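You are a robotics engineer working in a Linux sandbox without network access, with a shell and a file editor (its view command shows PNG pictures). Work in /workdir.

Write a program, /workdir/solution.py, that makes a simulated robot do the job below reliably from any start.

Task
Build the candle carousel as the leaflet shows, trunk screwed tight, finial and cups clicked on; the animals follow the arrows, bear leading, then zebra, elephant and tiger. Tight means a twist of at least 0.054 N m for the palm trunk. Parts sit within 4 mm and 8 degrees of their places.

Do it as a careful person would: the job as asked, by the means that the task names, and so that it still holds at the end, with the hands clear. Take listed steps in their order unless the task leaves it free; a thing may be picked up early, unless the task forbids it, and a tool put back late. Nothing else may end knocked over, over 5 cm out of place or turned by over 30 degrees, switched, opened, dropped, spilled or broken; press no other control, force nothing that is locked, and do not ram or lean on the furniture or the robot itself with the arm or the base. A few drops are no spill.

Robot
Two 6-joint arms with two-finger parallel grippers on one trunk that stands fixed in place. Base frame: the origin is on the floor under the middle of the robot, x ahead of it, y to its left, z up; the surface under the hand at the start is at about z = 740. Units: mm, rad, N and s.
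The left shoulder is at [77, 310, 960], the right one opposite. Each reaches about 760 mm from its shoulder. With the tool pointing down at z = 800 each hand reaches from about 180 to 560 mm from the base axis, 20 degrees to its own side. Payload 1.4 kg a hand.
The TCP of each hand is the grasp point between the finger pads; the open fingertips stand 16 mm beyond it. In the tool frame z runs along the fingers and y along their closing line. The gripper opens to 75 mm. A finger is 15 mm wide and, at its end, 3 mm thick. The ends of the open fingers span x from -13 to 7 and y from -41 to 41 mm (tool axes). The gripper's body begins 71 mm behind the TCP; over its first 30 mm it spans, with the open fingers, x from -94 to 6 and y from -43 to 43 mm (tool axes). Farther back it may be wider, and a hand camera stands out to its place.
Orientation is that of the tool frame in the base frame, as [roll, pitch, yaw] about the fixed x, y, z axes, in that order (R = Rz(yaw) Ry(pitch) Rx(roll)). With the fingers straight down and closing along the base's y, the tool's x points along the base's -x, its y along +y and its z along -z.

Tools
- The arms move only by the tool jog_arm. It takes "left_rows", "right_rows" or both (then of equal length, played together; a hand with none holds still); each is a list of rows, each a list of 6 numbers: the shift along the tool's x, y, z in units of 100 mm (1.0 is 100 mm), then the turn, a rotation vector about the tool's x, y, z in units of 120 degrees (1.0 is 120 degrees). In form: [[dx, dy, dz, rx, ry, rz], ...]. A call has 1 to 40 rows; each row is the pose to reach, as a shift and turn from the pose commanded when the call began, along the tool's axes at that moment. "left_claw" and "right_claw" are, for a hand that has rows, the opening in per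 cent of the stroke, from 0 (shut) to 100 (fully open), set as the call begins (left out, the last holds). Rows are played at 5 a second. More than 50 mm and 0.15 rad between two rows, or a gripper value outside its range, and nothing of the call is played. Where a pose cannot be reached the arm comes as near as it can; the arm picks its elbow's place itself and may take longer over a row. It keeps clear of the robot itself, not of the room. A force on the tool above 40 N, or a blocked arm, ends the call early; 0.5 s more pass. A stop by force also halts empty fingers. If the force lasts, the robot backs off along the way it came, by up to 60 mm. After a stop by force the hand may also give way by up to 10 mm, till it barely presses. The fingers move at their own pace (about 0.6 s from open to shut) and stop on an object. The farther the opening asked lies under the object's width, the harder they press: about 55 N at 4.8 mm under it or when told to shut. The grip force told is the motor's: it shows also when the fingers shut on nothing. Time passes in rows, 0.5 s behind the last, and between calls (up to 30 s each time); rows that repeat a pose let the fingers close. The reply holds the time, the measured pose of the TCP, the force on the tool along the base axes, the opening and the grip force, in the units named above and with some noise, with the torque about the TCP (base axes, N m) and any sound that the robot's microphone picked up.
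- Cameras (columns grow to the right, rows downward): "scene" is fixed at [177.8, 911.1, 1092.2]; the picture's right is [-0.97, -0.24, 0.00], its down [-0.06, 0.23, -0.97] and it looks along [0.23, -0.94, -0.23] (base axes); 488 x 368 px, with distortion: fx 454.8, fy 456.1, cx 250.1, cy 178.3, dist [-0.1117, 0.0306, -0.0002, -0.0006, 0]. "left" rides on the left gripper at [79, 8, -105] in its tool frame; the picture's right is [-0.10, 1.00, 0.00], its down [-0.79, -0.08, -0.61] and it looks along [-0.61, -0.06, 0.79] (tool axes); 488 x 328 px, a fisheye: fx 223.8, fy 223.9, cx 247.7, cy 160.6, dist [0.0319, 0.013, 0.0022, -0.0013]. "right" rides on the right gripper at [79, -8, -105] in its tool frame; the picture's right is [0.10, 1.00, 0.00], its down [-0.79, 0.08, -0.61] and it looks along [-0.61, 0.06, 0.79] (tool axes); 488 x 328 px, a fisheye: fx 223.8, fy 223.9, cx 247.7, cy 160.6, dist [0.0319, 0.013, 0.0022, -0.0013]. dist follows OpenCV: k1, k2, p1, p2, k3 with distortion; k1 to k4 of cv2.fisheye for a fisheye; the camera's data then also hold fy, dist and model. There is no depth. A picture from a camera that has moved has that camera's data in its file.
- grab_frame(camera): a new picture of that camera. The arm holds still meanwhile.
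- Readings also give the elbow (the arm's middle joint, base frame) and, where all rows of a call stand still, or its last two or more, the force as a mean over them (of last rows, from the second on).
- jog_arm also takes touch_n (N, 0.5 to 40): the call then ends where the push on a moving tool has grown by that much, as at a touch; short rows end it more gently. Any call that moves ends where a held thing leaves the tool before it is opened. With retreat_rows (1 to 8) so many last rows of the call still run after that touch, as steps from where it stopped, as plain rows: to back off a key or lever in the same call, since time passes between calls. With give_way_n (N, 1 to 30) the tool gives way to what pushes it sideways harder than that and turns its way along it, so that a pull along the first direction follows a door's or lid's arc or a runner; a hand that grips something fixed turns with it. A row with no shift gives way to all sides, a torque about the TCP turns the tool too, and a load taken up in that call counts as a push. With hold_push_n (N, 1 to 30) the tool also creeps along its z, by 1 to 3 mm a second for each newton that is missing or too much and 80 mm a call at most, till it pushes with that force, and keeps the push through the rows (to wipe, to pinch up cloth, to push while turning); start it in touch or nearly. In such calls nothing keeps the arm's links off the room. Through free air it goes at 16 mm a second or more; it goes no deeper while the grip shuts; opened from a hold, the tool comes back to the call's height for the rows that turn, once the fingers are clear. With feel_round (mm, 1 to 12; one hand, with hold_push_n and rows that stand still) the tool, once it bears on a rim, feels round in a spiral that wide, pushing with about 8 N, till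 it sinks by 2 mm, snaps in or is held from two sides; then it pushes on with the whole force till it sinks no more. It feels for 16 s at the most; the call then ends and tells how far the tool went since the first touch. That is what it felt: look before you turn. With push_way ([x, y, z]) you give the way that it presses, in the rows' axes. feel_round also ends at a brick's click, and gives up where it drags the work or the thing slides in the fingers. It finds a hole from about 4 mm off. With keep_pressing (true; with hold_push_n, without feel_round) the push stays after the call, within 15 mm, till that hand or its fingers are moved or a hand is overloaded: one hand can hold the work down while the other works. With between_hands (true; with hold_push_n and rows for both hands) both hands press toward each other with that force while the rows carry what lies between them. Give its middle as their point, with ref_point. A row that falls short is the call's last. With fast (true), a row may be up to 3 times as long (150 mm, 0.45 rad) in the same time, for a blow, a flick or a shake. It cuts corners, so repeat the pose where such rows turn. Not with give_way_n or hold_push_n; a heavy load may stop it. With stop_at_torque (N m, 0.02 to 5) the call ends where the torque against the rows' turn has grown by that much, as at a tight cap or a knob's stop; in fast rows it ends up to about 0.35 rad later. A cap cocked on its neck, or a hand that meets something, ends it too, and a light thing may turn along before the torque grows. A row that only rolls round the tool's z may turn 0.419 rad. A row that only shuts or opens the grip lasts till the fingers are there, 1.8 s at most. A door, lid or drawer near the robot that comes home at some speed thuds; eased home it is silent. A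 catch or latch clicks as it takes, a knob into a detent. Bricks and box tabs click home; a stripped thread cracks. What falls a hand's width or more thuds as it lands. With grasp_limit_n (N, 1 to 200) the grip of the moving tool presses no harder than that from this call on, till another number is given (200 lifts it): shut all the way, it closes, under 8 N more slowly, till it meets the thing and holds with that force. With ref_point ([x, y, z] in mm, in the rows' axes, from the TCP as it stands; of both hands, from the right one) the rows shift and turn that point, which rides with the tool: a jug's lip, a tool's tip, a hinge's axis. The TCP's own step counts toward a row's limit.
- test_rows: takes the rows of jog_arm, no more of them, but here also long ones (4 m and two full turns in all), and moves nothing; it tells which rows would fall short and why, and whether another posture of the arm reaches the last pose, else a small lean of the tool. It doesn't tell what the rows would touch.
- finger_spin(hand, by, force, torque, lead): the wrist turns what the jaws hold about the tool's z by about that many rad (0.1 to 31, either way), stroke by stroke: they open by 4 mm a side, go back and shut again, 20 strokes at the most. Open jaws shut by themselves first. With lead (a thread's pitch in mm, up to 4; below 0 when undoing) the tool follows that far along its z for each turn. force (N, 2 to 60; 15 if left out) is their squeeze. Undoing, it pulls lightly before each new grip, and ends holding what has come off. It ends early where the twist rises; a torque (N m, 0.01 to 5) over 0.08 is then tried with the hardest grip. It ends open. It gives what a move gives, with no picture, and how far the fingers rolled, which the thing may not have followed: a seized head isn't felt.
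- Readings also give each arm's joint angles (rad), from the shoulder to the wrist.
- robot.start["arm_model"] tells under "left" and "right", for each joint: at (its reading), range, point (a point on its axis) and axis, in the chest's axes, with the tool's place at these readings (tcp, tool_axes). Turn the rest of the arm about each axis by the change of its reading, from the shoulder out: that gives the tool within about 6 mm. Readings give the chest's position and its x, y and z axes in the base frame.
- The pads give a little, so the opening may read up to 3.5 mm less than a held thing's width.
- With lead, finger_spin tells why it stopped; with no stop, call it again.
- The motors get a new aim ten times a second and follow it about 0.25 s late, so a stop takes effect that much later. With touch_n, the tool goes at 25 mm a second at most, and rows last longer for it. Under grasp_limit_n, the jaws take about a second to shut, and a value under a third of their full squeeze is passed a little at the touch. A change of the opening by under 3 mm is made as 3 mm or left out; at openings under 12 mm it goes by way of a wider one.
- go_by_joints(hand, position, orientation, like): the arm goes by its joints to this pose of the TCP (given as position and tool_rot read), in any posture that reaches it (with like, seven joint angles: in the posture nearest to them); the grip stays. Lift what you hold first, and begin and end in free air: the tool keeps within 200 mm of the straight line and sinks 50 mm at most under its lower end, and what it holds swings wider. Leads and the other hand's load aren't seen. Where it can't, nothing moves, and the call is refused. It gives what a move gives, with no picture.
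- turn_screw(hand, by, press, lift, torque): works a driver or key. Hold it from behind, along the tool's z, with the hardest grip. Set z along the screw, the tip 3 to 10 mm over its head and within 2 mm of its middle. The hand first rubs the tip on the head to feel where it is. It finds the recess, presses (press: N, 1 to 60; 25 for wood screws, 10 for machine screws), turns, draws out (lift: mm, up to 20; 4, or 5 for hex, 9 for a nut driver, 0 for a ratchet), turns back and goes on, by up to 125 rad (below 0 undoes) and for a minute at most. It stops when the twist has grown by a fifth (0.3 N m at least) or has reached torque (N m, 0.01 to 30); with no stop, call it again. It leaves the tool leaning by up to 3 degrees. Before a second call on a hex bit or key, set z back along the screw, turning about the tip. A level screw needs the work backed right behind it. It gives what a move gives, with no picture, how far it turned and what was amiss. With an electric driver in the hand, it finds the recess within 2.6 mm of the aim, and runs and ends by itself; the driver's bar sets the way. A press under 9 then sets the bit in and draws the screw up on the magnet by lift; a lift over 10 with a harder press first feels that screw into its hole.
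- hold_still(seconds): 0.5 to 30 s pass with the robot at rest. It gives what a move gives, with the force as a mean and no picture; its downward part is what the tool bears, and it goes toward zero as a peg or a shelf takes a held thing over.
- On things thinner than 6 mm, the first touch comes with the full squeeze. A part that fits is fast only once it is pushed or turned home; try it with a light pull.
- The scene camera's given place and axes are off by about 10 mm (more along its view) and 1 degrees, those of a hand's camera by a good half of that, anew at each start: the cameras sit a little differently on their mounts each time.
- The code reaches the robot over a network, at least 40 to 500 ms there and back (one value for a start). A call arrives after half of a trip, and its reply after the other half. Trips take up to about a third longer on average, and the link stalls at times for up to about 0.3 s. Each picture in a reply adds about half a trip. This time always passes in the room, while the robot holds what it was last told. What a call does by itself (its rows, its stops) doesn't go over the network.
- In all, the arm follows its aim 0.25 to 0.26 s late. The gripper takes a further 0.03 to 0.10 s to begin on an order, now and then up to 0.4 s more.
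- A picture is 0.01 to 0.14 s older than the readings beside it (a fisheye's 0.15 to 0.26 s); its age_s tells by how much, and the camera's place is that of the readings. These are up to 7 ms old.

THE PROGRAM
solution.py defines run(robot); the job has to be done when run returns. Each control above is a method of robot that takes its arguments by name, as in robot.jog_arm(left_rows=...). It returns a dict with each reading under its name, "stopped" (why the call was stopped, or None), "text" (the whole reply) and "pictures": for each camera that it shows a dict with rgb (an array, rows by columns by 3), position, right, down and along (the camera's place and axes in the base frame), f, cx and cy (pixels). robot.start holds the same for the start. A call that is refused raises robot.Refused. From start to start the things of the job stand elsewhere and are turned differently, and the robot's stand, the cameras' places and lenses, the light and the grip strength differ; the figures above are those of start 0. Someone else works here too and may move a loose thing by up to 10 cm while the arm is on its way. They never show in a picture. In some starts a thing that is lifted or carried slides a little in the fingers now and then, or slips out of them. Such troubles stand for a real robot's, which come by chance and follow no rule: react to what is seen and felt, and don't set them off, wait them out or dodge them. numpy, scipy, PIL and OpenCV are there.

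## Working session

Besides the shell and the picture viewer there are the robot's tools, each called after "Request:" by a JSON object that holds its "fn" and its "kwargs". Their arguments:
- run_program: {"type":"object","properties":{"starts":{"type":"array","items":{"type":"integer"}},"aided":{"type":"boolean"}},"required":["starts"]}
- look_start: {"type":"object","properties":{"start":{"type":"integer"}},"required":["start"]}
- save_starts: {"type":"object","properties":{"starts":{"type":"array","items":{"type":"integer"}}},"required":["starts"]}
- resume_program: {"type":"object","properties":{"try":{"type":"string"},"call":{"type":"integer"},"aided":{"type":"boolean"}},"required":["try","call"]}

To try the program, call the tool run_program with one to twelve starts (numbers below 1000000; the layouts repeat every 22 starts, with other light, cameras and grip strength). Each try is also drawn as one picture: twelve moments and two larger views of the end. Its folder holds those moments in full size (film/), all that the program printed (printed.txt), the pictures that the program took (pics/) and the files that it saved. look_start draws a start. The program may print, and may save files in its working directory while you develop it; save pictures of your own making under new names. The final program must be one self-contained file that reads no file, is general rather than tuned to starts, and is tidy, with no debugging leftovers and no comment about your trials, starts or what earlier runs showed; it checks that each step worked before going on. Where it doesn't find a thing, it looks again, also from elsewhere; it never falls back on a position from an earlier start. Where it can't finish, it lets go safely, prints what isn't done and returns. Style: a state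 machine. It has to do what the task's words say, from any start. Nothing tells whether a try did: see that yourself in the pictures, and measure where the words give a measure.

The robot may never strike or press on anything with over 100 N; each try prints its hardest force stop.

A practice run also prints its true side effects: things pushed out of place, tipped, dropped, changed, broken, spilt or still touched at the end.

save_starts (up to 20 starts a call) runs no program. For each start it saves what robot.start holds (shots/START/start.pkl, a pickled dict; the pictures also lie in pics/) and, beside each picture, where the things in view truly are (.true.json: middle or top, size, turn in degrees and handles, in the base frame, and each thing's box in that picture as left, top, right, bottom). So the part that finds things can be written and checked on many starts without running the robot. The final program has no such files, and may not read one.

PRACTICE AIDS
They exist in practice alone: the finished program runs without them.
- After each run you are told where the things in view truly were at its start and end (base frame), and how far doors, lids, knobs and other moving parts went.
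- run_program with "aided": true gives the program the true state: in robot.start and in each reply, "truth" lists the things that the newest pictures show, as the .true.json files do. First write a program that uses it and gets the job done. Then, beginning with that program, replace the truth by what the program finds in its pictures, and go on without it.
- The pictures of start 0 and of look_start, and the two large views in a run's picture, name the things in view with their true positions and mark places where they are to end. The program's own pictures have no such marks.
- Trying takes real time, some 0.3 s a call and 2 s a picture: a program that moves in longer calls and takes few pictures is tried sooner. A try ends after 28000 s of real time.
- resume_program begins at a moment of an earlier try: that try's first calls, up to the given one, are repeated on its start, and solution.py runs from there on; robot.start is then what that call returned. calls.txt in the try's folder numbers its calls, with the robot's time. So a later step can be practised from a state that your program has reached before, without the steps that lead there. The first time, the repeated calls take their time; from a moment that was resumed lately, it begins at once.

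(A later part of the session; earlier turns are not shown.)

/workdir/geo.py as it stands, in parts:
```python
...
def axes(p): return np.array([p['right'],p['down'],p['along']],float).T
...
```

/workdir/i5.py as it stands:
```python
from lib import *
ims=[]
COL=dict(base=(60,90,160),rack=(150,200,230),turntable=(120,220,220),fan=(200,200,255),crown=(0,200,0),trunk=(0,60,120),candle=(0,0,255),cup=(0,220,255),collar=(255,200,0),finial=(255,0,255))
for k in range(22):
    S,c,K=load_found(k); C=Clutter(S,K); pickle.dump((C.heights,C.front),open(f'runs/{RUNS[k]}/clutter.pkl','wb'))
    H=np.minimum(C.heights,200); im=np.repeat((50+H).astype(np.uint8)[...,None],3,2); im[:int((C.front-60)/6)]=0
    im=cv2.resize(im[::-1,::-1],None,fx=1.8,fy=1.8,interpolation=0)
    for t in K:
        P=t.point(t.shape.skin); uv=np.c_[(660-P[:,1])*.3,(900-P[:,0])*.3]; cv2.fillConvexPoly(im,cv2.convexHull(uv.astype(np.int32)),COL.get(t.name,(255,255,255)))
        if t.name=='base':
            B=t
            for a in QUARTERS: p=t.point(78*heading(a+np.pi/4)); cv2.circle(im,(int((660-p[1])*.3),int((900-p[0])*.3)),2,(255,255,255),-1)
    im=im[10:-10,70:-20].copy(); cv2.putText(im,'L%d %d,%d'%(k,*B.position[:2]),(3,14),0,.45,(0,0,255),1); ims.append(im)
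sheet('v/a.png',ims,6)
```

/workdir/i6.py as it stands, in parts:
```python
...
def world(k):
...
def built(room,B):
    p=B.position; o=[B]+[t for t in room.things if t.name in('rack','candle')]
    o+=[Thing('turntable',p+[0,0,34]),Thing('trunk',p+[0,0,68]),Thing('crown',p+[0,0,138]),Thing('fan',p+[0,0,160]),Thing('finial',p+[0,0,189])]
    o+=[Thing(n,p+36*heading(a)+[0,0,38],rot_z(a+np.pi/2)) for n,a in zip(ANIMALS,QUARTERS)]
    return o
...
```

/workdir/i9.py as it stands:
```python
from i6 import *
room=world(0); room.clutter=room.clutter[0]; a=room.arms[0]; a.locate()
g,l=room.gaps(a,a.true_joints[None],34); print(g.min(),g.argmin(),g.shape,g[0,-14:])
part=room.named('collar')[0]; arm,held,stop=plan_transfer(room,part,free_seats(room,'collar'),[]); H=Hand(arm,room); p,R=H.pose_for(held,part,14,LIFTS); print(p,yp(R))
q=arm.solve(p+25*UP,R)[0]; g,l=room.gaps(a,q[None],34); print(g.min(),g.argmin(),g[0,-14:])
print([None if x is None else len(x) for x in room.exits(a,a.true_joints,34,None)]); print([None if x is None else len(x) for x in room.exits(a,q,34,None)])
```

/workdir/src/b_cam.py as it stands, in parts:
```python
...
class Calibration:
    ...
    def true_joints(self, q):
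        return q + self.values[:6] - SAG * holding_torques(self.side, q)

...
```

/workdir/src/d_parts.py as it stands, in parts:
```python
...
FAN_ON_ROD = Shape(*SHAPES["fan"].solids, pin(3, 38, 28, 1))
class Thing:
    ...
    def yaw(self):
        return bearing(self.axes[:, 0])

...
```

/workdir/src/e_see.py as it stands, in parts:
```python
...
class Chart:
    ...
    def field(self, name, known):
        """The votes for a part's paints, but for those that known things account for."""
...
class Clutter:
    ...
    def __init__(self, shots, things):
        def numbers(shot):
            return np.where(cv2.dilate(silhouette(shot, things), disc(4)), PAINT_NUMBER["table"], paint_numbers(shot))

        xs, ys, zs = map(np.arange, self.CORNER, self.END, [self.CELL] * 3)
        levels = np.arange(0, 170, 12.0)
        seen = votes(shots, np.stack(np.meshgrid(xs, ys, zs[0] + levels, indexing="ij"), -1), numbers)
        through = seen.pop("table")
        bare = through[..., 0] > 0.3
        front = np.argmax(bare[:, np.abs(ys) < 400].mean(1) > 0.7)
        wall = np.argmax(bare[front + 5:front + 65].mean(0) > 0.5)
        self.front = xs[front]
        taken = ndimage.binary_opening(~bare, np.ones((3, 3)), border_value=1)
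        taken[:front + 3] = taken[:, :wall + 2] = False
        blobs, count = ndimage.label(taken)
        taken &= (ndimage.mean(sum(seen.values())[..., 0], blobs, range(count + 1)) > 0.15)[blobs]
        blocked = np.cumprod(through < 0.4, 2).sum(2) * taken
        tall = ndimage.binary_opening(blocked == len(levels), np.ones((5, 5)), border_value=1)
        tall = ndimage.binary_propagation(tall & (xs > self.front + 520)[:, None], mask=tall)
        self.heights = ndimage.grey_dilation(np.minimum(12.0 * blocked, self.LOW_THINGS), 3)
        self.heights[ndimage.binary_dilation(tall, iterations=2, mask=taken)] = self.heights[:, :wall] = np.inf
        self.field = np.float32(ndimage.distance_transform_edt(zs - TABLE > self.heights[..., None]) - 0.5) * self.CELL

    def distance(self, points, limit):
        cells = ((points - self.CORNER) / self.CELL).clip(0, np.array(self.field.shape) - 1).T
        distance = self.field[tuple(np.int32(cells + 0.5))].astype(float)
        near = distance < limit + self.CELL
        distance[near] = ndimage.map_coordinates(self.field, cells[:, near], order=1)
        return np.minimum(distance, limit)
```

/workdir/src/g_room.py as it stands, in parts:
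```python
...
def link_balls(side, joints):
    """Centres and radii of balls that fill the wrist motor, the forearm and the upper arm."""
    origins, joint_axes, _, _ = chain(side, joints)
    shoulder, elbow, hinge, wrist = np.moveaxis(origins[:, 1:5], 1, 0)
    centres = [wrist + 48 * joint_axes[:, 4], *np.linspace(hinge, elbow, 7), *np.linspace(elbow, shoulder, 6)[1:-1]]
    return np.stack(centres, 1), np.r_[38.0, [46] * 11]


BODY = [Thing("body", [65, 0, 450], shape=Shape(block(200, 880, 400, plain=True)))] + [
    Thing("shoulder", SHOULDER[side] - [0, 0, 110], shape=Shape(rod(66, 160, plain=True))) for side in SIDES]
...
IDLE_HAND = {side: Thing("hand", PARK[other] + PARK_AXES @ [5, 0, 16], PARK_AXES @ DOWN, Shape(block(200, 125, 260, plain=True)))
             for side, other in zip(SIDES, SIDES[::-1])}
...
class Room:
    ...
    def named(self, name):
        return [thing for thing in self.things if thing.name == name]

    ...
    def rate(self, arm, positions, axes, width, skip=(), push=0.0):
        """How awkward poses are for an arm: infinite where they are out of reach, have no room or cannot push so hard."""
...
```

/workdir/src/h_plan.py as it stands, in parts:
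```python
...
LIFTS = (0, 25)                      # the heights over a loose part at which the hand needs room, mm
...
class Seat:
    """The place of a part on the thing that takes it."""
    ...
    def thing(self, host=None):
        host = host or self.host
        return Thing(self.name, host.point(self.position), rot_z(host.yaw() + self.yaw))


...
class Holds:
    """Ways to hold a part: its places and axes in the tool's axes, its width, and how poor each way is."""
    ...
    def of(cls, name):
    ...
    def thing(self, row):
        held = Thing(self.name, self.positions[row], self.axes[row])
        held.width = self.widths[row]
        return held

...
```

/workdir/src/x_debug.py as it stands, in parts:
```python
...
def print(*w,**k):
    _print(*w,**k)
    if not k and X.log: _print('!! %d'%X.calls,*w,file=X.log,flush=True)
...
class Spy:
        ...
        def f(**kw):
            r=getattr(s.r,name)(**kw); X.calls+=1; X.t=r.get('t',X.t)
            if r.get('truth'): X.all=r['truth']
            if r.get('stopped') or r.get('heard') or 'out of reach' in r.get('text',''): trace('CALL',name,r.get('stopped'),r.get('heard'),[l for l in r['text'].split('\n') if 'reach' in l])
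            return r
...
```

```bash
cd /workdir; export OMP_NUM_THREADS=1 OPENBLAS_NUM_THREADS=1; cat >> i9.py <<'E'
L=link_balls('right',a.true_joints[None])[0][0,:8]; print(L)
for t in BODY+[IDLE_HAND['right'],room.clutter]: print(t.distance(L,np.full(8,66.)))
C=room.clutter; print(C.heights[:12,55:75:2], C.field[0,65,::6])
E
python3 i9.py | tail -28
```

```text
14.587650299072266 2 [20. 20. 20. 20. 20. 20. 20. 20. 20. 20. 20. 20. 20. 20.]
[None, None, None, None, None, None, None, None, None, None]
[2, 4, 7, 9, 12, 14, 17, 20, 22, 26]
[[ 325.2  -323.04 1177.42]
 [ 264.65 -317.78 1241.34]
 [ 222.98 -314.16 1237.07]
 [ 181.31 -310.54 1232.8 ]
 [ 139.65 -306.92 1228.54]
 [  97.98 -303.3  1224.27]
 [  56.31 -299.68 1220.01]
 [  14.65 -296.06 1215.74]]
[66. 66. 66. 66. 66. 66. 66. 66.]
[66. 66. 66. 66. 66. 66. 66. 66.]
[66. 66. 66. 66. 66. 66. 66. 66.]
[66. 66. 66. 66. 66. 66. 66. 66.]
[66.   66.   66.   66.   66.   28.98 -3.   -3.  ]
[[inf inf inf inf inf inf inf inf inf inf]
 [inf inf inf inf inf inf inf inf inf inf]
 [ 0.  0.  0.  0.  0.  0.  0.  0.  0.  0.]
 [ 0.  0.  0.  0.  0.  0.  0.  0.  0.  0.]
 [ 0.  0.  0.  0.  0.  0.  0.  0.  0.  0.]
 [ 0.  0.  0.  0.  0.  0.  0.  0.  0.  0.]
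 [ 0.  0.  0.  0.  0.  0.  0.  0.  0.  0.]
 [ 0.  0.  0.  0.  0.  0.  0.  0.  0.  0.]
 [ 0.  0.  0.  0.  0.  0.  0.  0.  0.  0.]
 [ 0.  0.  0.  0.  0.  0.  0.  0.  0.  0.]
 [ 0.  0.  0.  0.  0.  0.  0.  0.  0.  0.]
 [ 0.  0.  0.  0.  0.  0.  0.  0.  0.  0.]] [-3. -3. -3. -3. -3. -3. -3. -3. -3. -3. -3. -3. -3. -3.]
```

```bash
cd /workdir; export OMP_NUM_THREADS=1 OPENBLAS_NUM_THREADS=1
sed -i 's/tall = ndimage.binary_opening(blocked == len(levels), np.ones((5, 5)), border_value=1)/tall = ndimage.binary_opening(blocked == len(levels), np.ones((5, 5)), border_value=1) \& taken/' src/e_see.py
python3 i5.py; (python3 i8.py 0 1 2 3 4 5 6 7 8 9 10 > h1a.txt 2>&1 & python3 i8.py 11 12 13 14 15 16 17 18 19 20 21 > h1b.txt 2>&1; wait); cat h1a.txt h1b.txt
```

```text
L0 7s colR1>0 turR1>0 beaL1>1 zebR4>0 eleL0>1 tigR0>1 truR0>0[76/40 109] croR1>2 fanR1>0 ***finial: no way for the right hand
L1 1s colR1>0 turR1>0 beaR0>0 zebR0>0 eleL1>1 ***tiger: no hand can bring the tiger to its place
L2 4s colR1>0 turR1>0 beaL2>0r +R0>0 zebR0>1 eleR0>0 tigR0>1 truR0>0[66/40 109] croR1>2 fanR1>2 ***finial: no hand can bring the finial to its place
L3 5s colR1>0 turR1>0 beaR1>1 zebR0>0 eleR0>0 tigL0>0r +R0>1 truR0>0[73/40 109] croR1>2 fanR2>2 ***finial: no hand can bring the finial to its place
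L4 3s colR1>0 turR1>0 beaR1>0 zebR0>0 eleR0>1 tigR1>1 truL0>0[74/40 109] croR3>3 fanR3>4 ***finial: no hand can bring the finial to its place
Traceback (most recent call last):
  File "/workdir/i8.py", line 14, in <module>
    cup,shift=plan_tow(room,base); room.correct(base,towed(base,cup,shift)); out.append('TOW%s>%d'%(shift[:2].astype(int),range_of(base.position)))
              ~~~~~~~~^^^^^^^^^^^
  File "<string>", line 1623, in plan_tow
ValueError: operands could not be broadcast together with shapes (11,15) (0,15) 
Traceback (most recent call last):
  File "/workdir/i8.py", line 18, in <module>
    arm,held,stop=plan_transfer(room,part,seats,[]); H=Hand(arm,room); hs=Holds.single(held)
                  ~~~~~~~~~~~~~^^^^^^^^^^^^^^^^^^^^
  File "<string>", line 1554, in plan_transfer
ValueError: zero-size array to reduction operation minimum which has no identity
```

```bash
cd /workdir; export OMP_NUM_THREADS=1 OPENBLAS_NUM_THREADS=1; cat > i9.py <<'E'
from i6 import *
for k,n in((1,'tiger'),(2,'finial'),(3,'finial'),(4,'finial'),(0,'finial'),(5,'cup')):
    room=world(k); room.clutter=room.clutter[0]; H=Holds.of(n); B=room.named('base')[0]
    for part in room.named(n):
        print(k,n,len(H.costs),part.position,part.axes[:,2],np.degrees(part.yaw()),'start',H.rate(room,part,14,LIFTS).min(1),'clutter',room.clutter.distance(part.position[None]+[0,0,20],200))
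    if n=='finial':
        room.things=built(room,B); room.things.remove(room.named('finial')[0]); f=room.named('fan')[0]; f.shape=FAN_ON_ROD; s=Seat('finial',f); print('  seat',H.rate(room,s.thing(),8,s.lifts).min(1))
print(sorted(set(np.degrees(np.arctan2(-Holds.of('finial').axes[:,0,2],-Holds.of('finial').axes[:,2,2])).round())))
E
python3 i9.py
```

```text
1 tiger 864 [ 703.54 -142.6   740.04] [-0.  0.  1.] -87.57629415302148 start [inf inf] clutter [38.33]
2 finial 216 [685.14  67.41 748.97] [-0.55 -0.83  0.09] -33.27557253941141 start [inf inf] clutter [62.57]
  seat [0.2  0.54]
3 finial 216 [656.31  93.84 748.98] [0.03 1.   0.09] 178.01752684412207 start [inf inf] clutter [71.86]
  seat [0.2  0.46]
4 finial 216 [ 736.86 -173.91  748.96] [-0.99  0.07  0.09] -93.95597883659264 start [inf inf] clutter [28.14]
  seat [0.21 0.45]
0 finial 216 [599.56 -82.71 749.06] [ 0.7  -0.7   0.09] 44.9560613959607 start [6.18  inf] clutter [69.44]
  seat [0.2  0.32]
5 cup 165 [439.61 192.85 739.83] [-0. -0.  1.] -3.4167383515475526e-09 start [1.69 1.26] clutter [44.25]
5 cup 165 [671.48 -33.34 739.93] [ 0. -0.  1.] 9.389714516344225e-09 start [3.97  inf] clutter [81.52]
5 cup 165 [512.99 194.07 739.92] [-0.  0.  1.] -8.207327330540071e-09 start [2.78 1.45] clutter [43.9]
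5 cup 165 [429.58  28.9  747.59] [ 0.07 -0.92  0.39] 4.118170593223916 start [1.97 1.71] clutter [200.]
[np.float64(-175.0), np.float64(-170.0), np.float64(-165.0), np.float64(-160.0), np.float64(-155.0), np.float64(-150.0), np.float64(-145.0), np.float64(-140.0), np.float64(-135.0), np.float64(-130.0), np.float64(-125.0), np.float64(-120.0), np.float64(-115.0), np.float64(-110.0), np.float64(-105.0), np.float64(-100.0), np.float64(-95.0), np.float64(-90.0), np.float64(-85.0), np.float64(-80.0), np.float64(-75.0), np.float64(-70.0), np.float64(-65.0), np.float64(-60.0), np.float64(-55.0), np.float64(-50.0), np.float64(-45.0), np.float64(-40.0), np.float64(-35.0), np.float64(-30.0), np.float64(-25.0), np.float64(-20.0), np.float64(-15.0), np.float64(-10.0), np.float64(-5.0), np.float64(-0.0), np.float64(5.0), np.float64(10.0), np.float64(15.0), np.float64(20.0), np.float64(25.0), np.float64(30.0), np.float64(35.0), np.float64(40.0), np.float64(45.0), np.float64(50.0), np.float64(55.0), np.float64(60.0), np.float64(65.0), np.float64(70.0), np.float64(75.0), np.float64(80.0), np.float64(85.0), np.float64(90.0), np.float64(95.0), np.float64(100.0), np.float64(105.0), np.float64(110.0), np.float64(115.0), np.float64(120.0), np.float64(125.0), np.float64(130.0), np.float64(135.0), np.float64(140.0), np.float64(145.0), np.float64(150.0), np.float64(155.0), np.float64(160.0), np.float64(165.0), np.float64(170.0), np.float64(175.0), np.float64(180.0)]
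```

```bash
cd /workdir && ls && wc -l src/*.py && cat mk.sh && cat opt.json
```

```text
__pycache__
an1.py
an2.py
an3.py
ba.py
base_x.py
cal0.py
colours.pkl
exp
f1.py
f2.py
f3.py
fitm.py
g1.py
g10.py
g11.py
g12.py
g13.py
g14.py
g15.py
g16.py
g2.py
g3.py
g4.py
g5.py
g6.py
g7.py
g8.py
g9.py
geo.py
h1.py
h10.py
h11.py
h12.py
h1a.txt
h1b.txt
h2.py
h3.py
h4.py
h5.py
h6.py
h7.py
h8.py
h9.py
i1.py
i2.py
i3.py
i4.py
i5.py
i6.py
i7.py
i8.py
i9.py
k1.pkl
k1.py
k2.py
kin.py
lib.py
m1.py
m2.py
m3.py
m4.py
m5.py
m6.py
m7.py
m8.py
m9.py
mk.sh
opt.json
pics
plot.py
prof.py
runs
shots
solution.py
src
src_old1
src_old2
start0
tab.py
up.py
v
viz.py
   140 src/a_kin.py
   130 src/b_cam.py
   137 src/c_cal.py
   205 src/d_parts.py
   165 src/e_fit.py
    64 src/e_paint.py
   217 src/e_see.py
   162 src/f_arm.py
   202 src/g_room.py
   211 src/h_plan.py
    92 src/j_stock.py
   191 src/k_hand.py
   298 src/m_main.py
    66 src/x_debug.py
  2280 total
#!/bin/bash
cd /workdir
if [ "$1" = final ]; then cat src/[a-w]_*.py | grep -v '^ *trace(' | grep -v '# DBG$' > solution.py; else cat src/[a-w]_*.py src/x_debug.py $2 > solution.py; fi
python3 -m py_compile solution.py && echo built $(wc -l < solution.py)
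{}
```

```bash
cd /workdir && cat src/a_*.py src/b_*.py
```

```text
"""Builds the candle carousel.

The hands' cameras survey the table, which also calibrates the arms.  A state machine then takes the
leaflet's steps in turn: it plans a hold, picks the part, sets it on its seat, fastens it and checks it.
"""
from collections import Counter
from functools import cache, partial

import cv2
import numpy as np
from scipy import linalg, ndimage, optimize, sparse
from scipy.spatial.transform import Rotation

cv2.setNumThreads(1)

# ---------------------------------------------------------------- geometry

UP = np.array([0.0, 0.0, 1.0])
DOWN = np.diag([-1.0, 1.0, -1.0])
TABLE = 740.0


def rotation(axis, angle):
    """Rotations about a base axis, one for each angle."""
    i, j = (axis + 1) % 3, (axis + 2) % 3
    m = np.zeros(np.shape(angle) + (3, 3))
    m[..., axis, axis], m[..., i, i], m[..., j, j] = 1, np.cos(angle), np.cos(angle)
    m[..., j, i], m[..., i, j] = np.sin(angle), -np.sin(angle)
    return m


rot_x, rot_y, rot_z = (partial(rotation, axis) for axis in range(3))


def turn(vector):
    return Rotation.from_rotvec(vector).as_matrix()


def turn_between(a, b):
    """The rotation vector, in base axes, that takes orientation a to b."""
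    return Rotation.from_matrix(b @ a.mT).as_rotvec()


def wrap(angle, period=2 * np.pi):
    return (angle + period / 2) % period - period / 2


def norm(v):
    return np.sqrt(np.einsum("...i,...i", v, v))


def unit(v):
    return v / np.maximum(norm(v), 1e-9)[..., None]


def heading(angle):
    return rot_z(angle)[..., 0]


def bearing(v):
    return np.arctan2(v[..., 1], v[..., 0])


def skew(v):
    o = np.zeros(len(v))
    return np.stack([o, -v[:, 2], v[:, 1], v[:, 2], o, -v[:, 0], -v[:, 1], v[:, 0], o], 1).reshape(-1, 3, 3)


def tool_axes(yaw, pitch, roll=0.0):
    """Fingers down, swung forward by pitch and facing yaw (rad)."""
    return rot_z(yaw) @ rot_y(-pitch) @ rot_x(roll) @ DOWN


# -------------------------------------------------------------- kinematics

SIDES = ("right", "left")
SHOULDER = {"right": np.array([60.0, -300.0, 960.0]), "left": np.array([60.0, 300.0, 960.0])}
UPPER_ARM, FOREARM, FOREARM_BEND, WRIST_LINK = 264.0, np.hypot(245, 60), np.arctan2(245, 60), 74.0
WRIST_TO_TCP = np.array([44.0, 0.0, 166.3])
JOINT_LOW = np.array([-2.5, -1.535, -1.535, -3.106, -1.535, -2.059])
JOINT_HIGH = np.array([2.5, 2.059, 1.483, -0.035, 1.535, 2.059])


def chain(side, q):
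    """Joint origins, joint axes, TCP and tool axes for six joint angles, or for rows of them."""
    q = np.moveaxis(q, -1, 0)
    swing = rot_z(q[0])
    link = swing @ rot_y(q[1] + q[2] + q[3])
    shoulder = SHOULDER[side] + 20 * swing[..., 0]
    elbow = shoulder + UPPER_ARM * (swing @ rot_y(q[1]))[..., 2]
    hinge = elbow + FOREARM * (swing @ rot_y(q[1] + q[2] + FOREARM_BEND))[..., 2]
    wrist = hinge - WRIST_LINK * link[..., 2]
    axes = link @ rot_x(q[4]) @ rot_z(q[5]) @ DOWN
    return (np.stack([shoulder - 20 * swing[..., 0], shoulder, elbow, hinge, wrist, wrist], -2),
            np.stack([swing[..., 2], *[swing[..., 1]] * 3, link[..., 0], -axes[..., 2]], -2),
            wrist + axes @ WRIST_TO_TCP, axes)


def forward(side, q):
    return chain(side, q)[2:]


def jacobian(side, q, point=None):
    """Shift of a point that rides with the tool, and its turn, for each joint."""
    origins, joint_axes, tcp, _ = chain(side, q)
    levers = (tcp if point is None else point)[..., None, :] - origins
    return np.concatenate([np.cross(joint_axes, levers), joint_axes], -1).mT


def inverse(side, position, axes):
    """Joint angles for poses, with the reach (mm) left over."""
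    wrist = position - axes @ WRIST_TO_TCP - SHOULDER[side]
    q0 = np.arctan2(wrist[..., 1], wrist[..., 0])
    c, s = np.cos(q0)[..., None], np.sin(q0)[..., None]
    m = axes @ DOWN
    ahead, across = c * m[..., 0, :] + s * m[..., 1, :], c * m[..., 1, :] - s * m[..., 0, :]
    lean = np.arctan2(ahead[..., 2], m[..., 2, 2])
    x = np.hypot(wrist[..., 0], wrist[..., 1]) - 20 + WRIST_LINK * np.sin(lean)
    z = wrist[..., 2] + WRIST_LINK * np.cos(lean)
    span = np.hypot(x, z)
    bend = np.arccos(np.clip((span ** 2 - UPPER_ARM ** 2 - FOREARM ** 2) / (2 * UPPER_ARM * FOREARM), -1, 1))
    q1 = np.arctan2(x, z) - np.arctan2(FOREARM * np.sin(bend), UPPER_ARM + FOREARM * np.cos(bend))
    q2 = bend - FOREARM_BEND
    q = np.stack([q0, q1, q2, lean - q1 - q2, np.arcsin(np.clip(-across[..., 2], -1, 1)),
                  np.arctan2(across[..., 0], across[..., 1])], -1)
    return q, UPPER_ARM + FOREARM - span


def travel_left(q):
    """How far (rad) the joint that is nearest to a stop still has to go."""
    return np.minimum(q - JOINT_LOW, JOINT_HIGH - q).min(-1)


def holding_torques(side, q):
    """Rough torques (N m) with which the joints bear the arm's weight."""
    origins, joint_axes, _, axes = chain(side, q)
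    masses = ((1.5, origins[..., 1:3, :].mean(-2), 2), (1.0, origins[..., 2:4, :].mean(-2), 3),
              (0.8, origins[..., 4, :], 4), (0.7, origins[..., 4, :] + 70 * axes[..., 2], 6))
    return sum(9.81e-3 * mass * np.cross(joint_axes, centre[..., None, :] - origins)[..., 2] * (np.arange(6) < joints)
               for mass, centre, joints in masses)

# ----------------------------------------------------------------- cameras

MOUNT = {"right": (np.array([79.25, -7.8, -104.8]), turn([-0.5336, -0.4841, 1.4153])),
         "left": (np.array([79.25, 7.8, -104.8]), turn([-0.4966, -0.5476, 1.6016]))}
SAG = np.array([0.0, 0.65, 0.3, 6.0, 20.0, 0.0]) * 1e-3   # rad per N m of holding torque
PLAY = 2.0e-3                                            # backlash of the first joint, rad


class Lens:
    """The fisheye model of a hand camera."""

    def __init__(self, picture):
        self.focal = np.array([picture["f"], picture["fy"]])
        self.centre = np.array([picture["cx"], picture["cy"]])
        self.terms = np.r_[np.asarray(picture["dist"])[::-1], 1.0]
        self.size = np.array(picture["rgb"].shape[1::-1])
        self.angles = np.linspace(0, 1.5, 1500)
        self.radii = self.angles * np.polyval(self.terms, self.angles ** 2)

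    def pixels(self, points):
        r = np.maximum(np.hypot(points[..., 0], points[..., 1]), 1e-9)
        angle = np.minimum(np.arctan2(r, points[..., 2]), 1.5)
        scale = angle * np.polyval(self.terms, angle * angle) / r
        return self.centre + self.focal * points[..., :2] * scale[..., None]

    def rays(self, pixels):
        flat = (pixels - self.centre) / self.focal
        r = np.maximum(norm(flat), 1e-9)
        angle = np.interp(r, self.radii, self.angles)
        return np.concatenate([flat * (np.sin(angle) / r)[..., None], np.cos(angle)[..., None]], -1)


class Calibration:
    """How one arm's joints, camera and shoulder truly sit, against what is read.

    Its values: six joint offsets, the camera's shift and twist on its mount, the TCP's
    error in the middle of the arm's range, and the tilt of the whole arm about that point.
    """

    SPREAD = np.r_[0.012, 0.008, 0.008, 0.045, 0.04, 0.025, [5.0] * 3, [0.008] * 3, [3.0] * 3, 0.005, 0.007]
    USUAL = np.r_[np.zeros(16), -0.006]

    def __init__(self, side):
        self.side, self.values, self.table_hue = side, self.USUAL.copy(), None
        self.middle = SHOULDER[side] + [260, 0, 0]
        self.lever = jacobian(side, inverse(side, self.middle, DOWN)[0])[:3]

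    def stand(self):
        return self.values[12:15] - self.lever @ self.values[:6]

    def tilt(self):
        return turn(np.r_[self.values[15:], 0.0])

    def true_joints(self, q):
        return q + self.values[:6] - SAG * holding_torques(self.side, q)

    def motor_joints(self, q):
        return q - self.values[:6] + SAG * holding_torques(self.side, q)

    def forward(self, true_joints):
        position, axes = forward(self.side, true_joints)
        return self.middle + (position + self.stand() - self.middle) @ self.tilt().T, self.tilt() @ axes

    def inverse(self, position, axes):
        return inverse(self.side, (position - self.middle) @ self.tilt() + self.middle - self.stand(), self.tilt().T @ axes)

    def mount(self):
        place, axes = MOUNT[self.side]
        return place + self.values[6:9], turn(self.values[9:12]) @ axes


class Shot:
    """A hand camera's picture and where the hand was when it was taken."""

    def __init__(self, rgb, lens, calibration, joints, width):
        self.rgb, self.lens, self.calibration, self.joints, self.width = rgb, lens, calibration, joints, width
        self.side = calibration.side
        self.slack, self.paints = np.zeros(6), None
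        self.covered = hand_mask(self, 3)
        self.locate()

    def locate(self):
        self.true_joints = self.calibration.true_joints(self.joints) + self.slack
        self.tcp, self.tool = self.calibration.forward(self.true_joints)
        place, axes = self.calibration.mount()
        self.place, self.axes = self.tcp + self.tool @ place, self.tool @ axes

    def pixels(self, points):
        return self.lens.pixels((points - self.place) @ self.axes)

    def rays(self, pixels):
        return self.lens.rays(pixels) @ self.axes.T

    def on_level(self, pixels, z):
        rays = self.rays(pixels)
        return self.place + rays * ((z - self.place[2]) / np.minimum(rays[..., 2], -1e-3))[..., None]


def joints_of_picture(side, picture):
    """The motor angles that go with a picture's camera place."""
    place, axes = MOUNT[side]
    tool = Rotation.from_matrix(np.array([picture["right"], picture["down"], picture["along"]]).T @ axes.T).as_matrix()
    return inverse(side, np.asarray(picture["position"]) - tool @ place, tool)[0]


# A finger in slices: z along the tool, its back's x, its thickness.  Its front lies at x = FINGER_FRONT.
FINGER = np.array([[15.0, -4, 2.5], [5, -13, 3.8], [-15, -30, 7], [-28, -43, 12.5], [-42, -61, 18], [-55, -88, 23], [-72, -94, 23]])
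FINGER_FRONT = 7.0


def disc(radius):
    return cv2.getStructuringElement(cv2.MORPH_ELLIPSE, (2 * radius + 1,) * 2)


def hand_mask(shot, margin):
    """The pixels that the picture's own hand, or the rim of the lens, covers."""
    place, axes = shot.calibration.mount()
    blocks = [[(x, y, z) for x in np.linspace(-94, 7, 4) for y in np.linspace(-45, 45, 7) for z in (-67, -100, -140)]]
    for side in (-1, 1):
        for pair in zip(FINGER, FINGER[1:]):
            blocks.append([(x, side * (shot.width / 2 + y), z) for z, back, thick in pair
                           for x, y in ((FINGER_FRONT, 0), (FINGER_FRONT, thick), (back, 0), (back, 3))])
    mask = np.zeros(shot.rgb.shape[:2], np.uint8)
    for block in blocks:
        outline = cv2.convexHull(shot.lens.pixels((np.array(block) - place) @ axes).astype(np.float32))
        cv2.fillConvexPoly(mask, np.round(outline * 16).astype(np.int32), 1, shift=4)
    rows, columns = np.ogrid[:mask.shape[0], :mask.shape[1]]
    mask |= np.hypot(columns - shot.lens.centre[0], rows - shot.lens.centre[1]) > 1.1 * shot.lens.focal[0]
    return cv2.dilate(mask, disc(margin)) > 0
```

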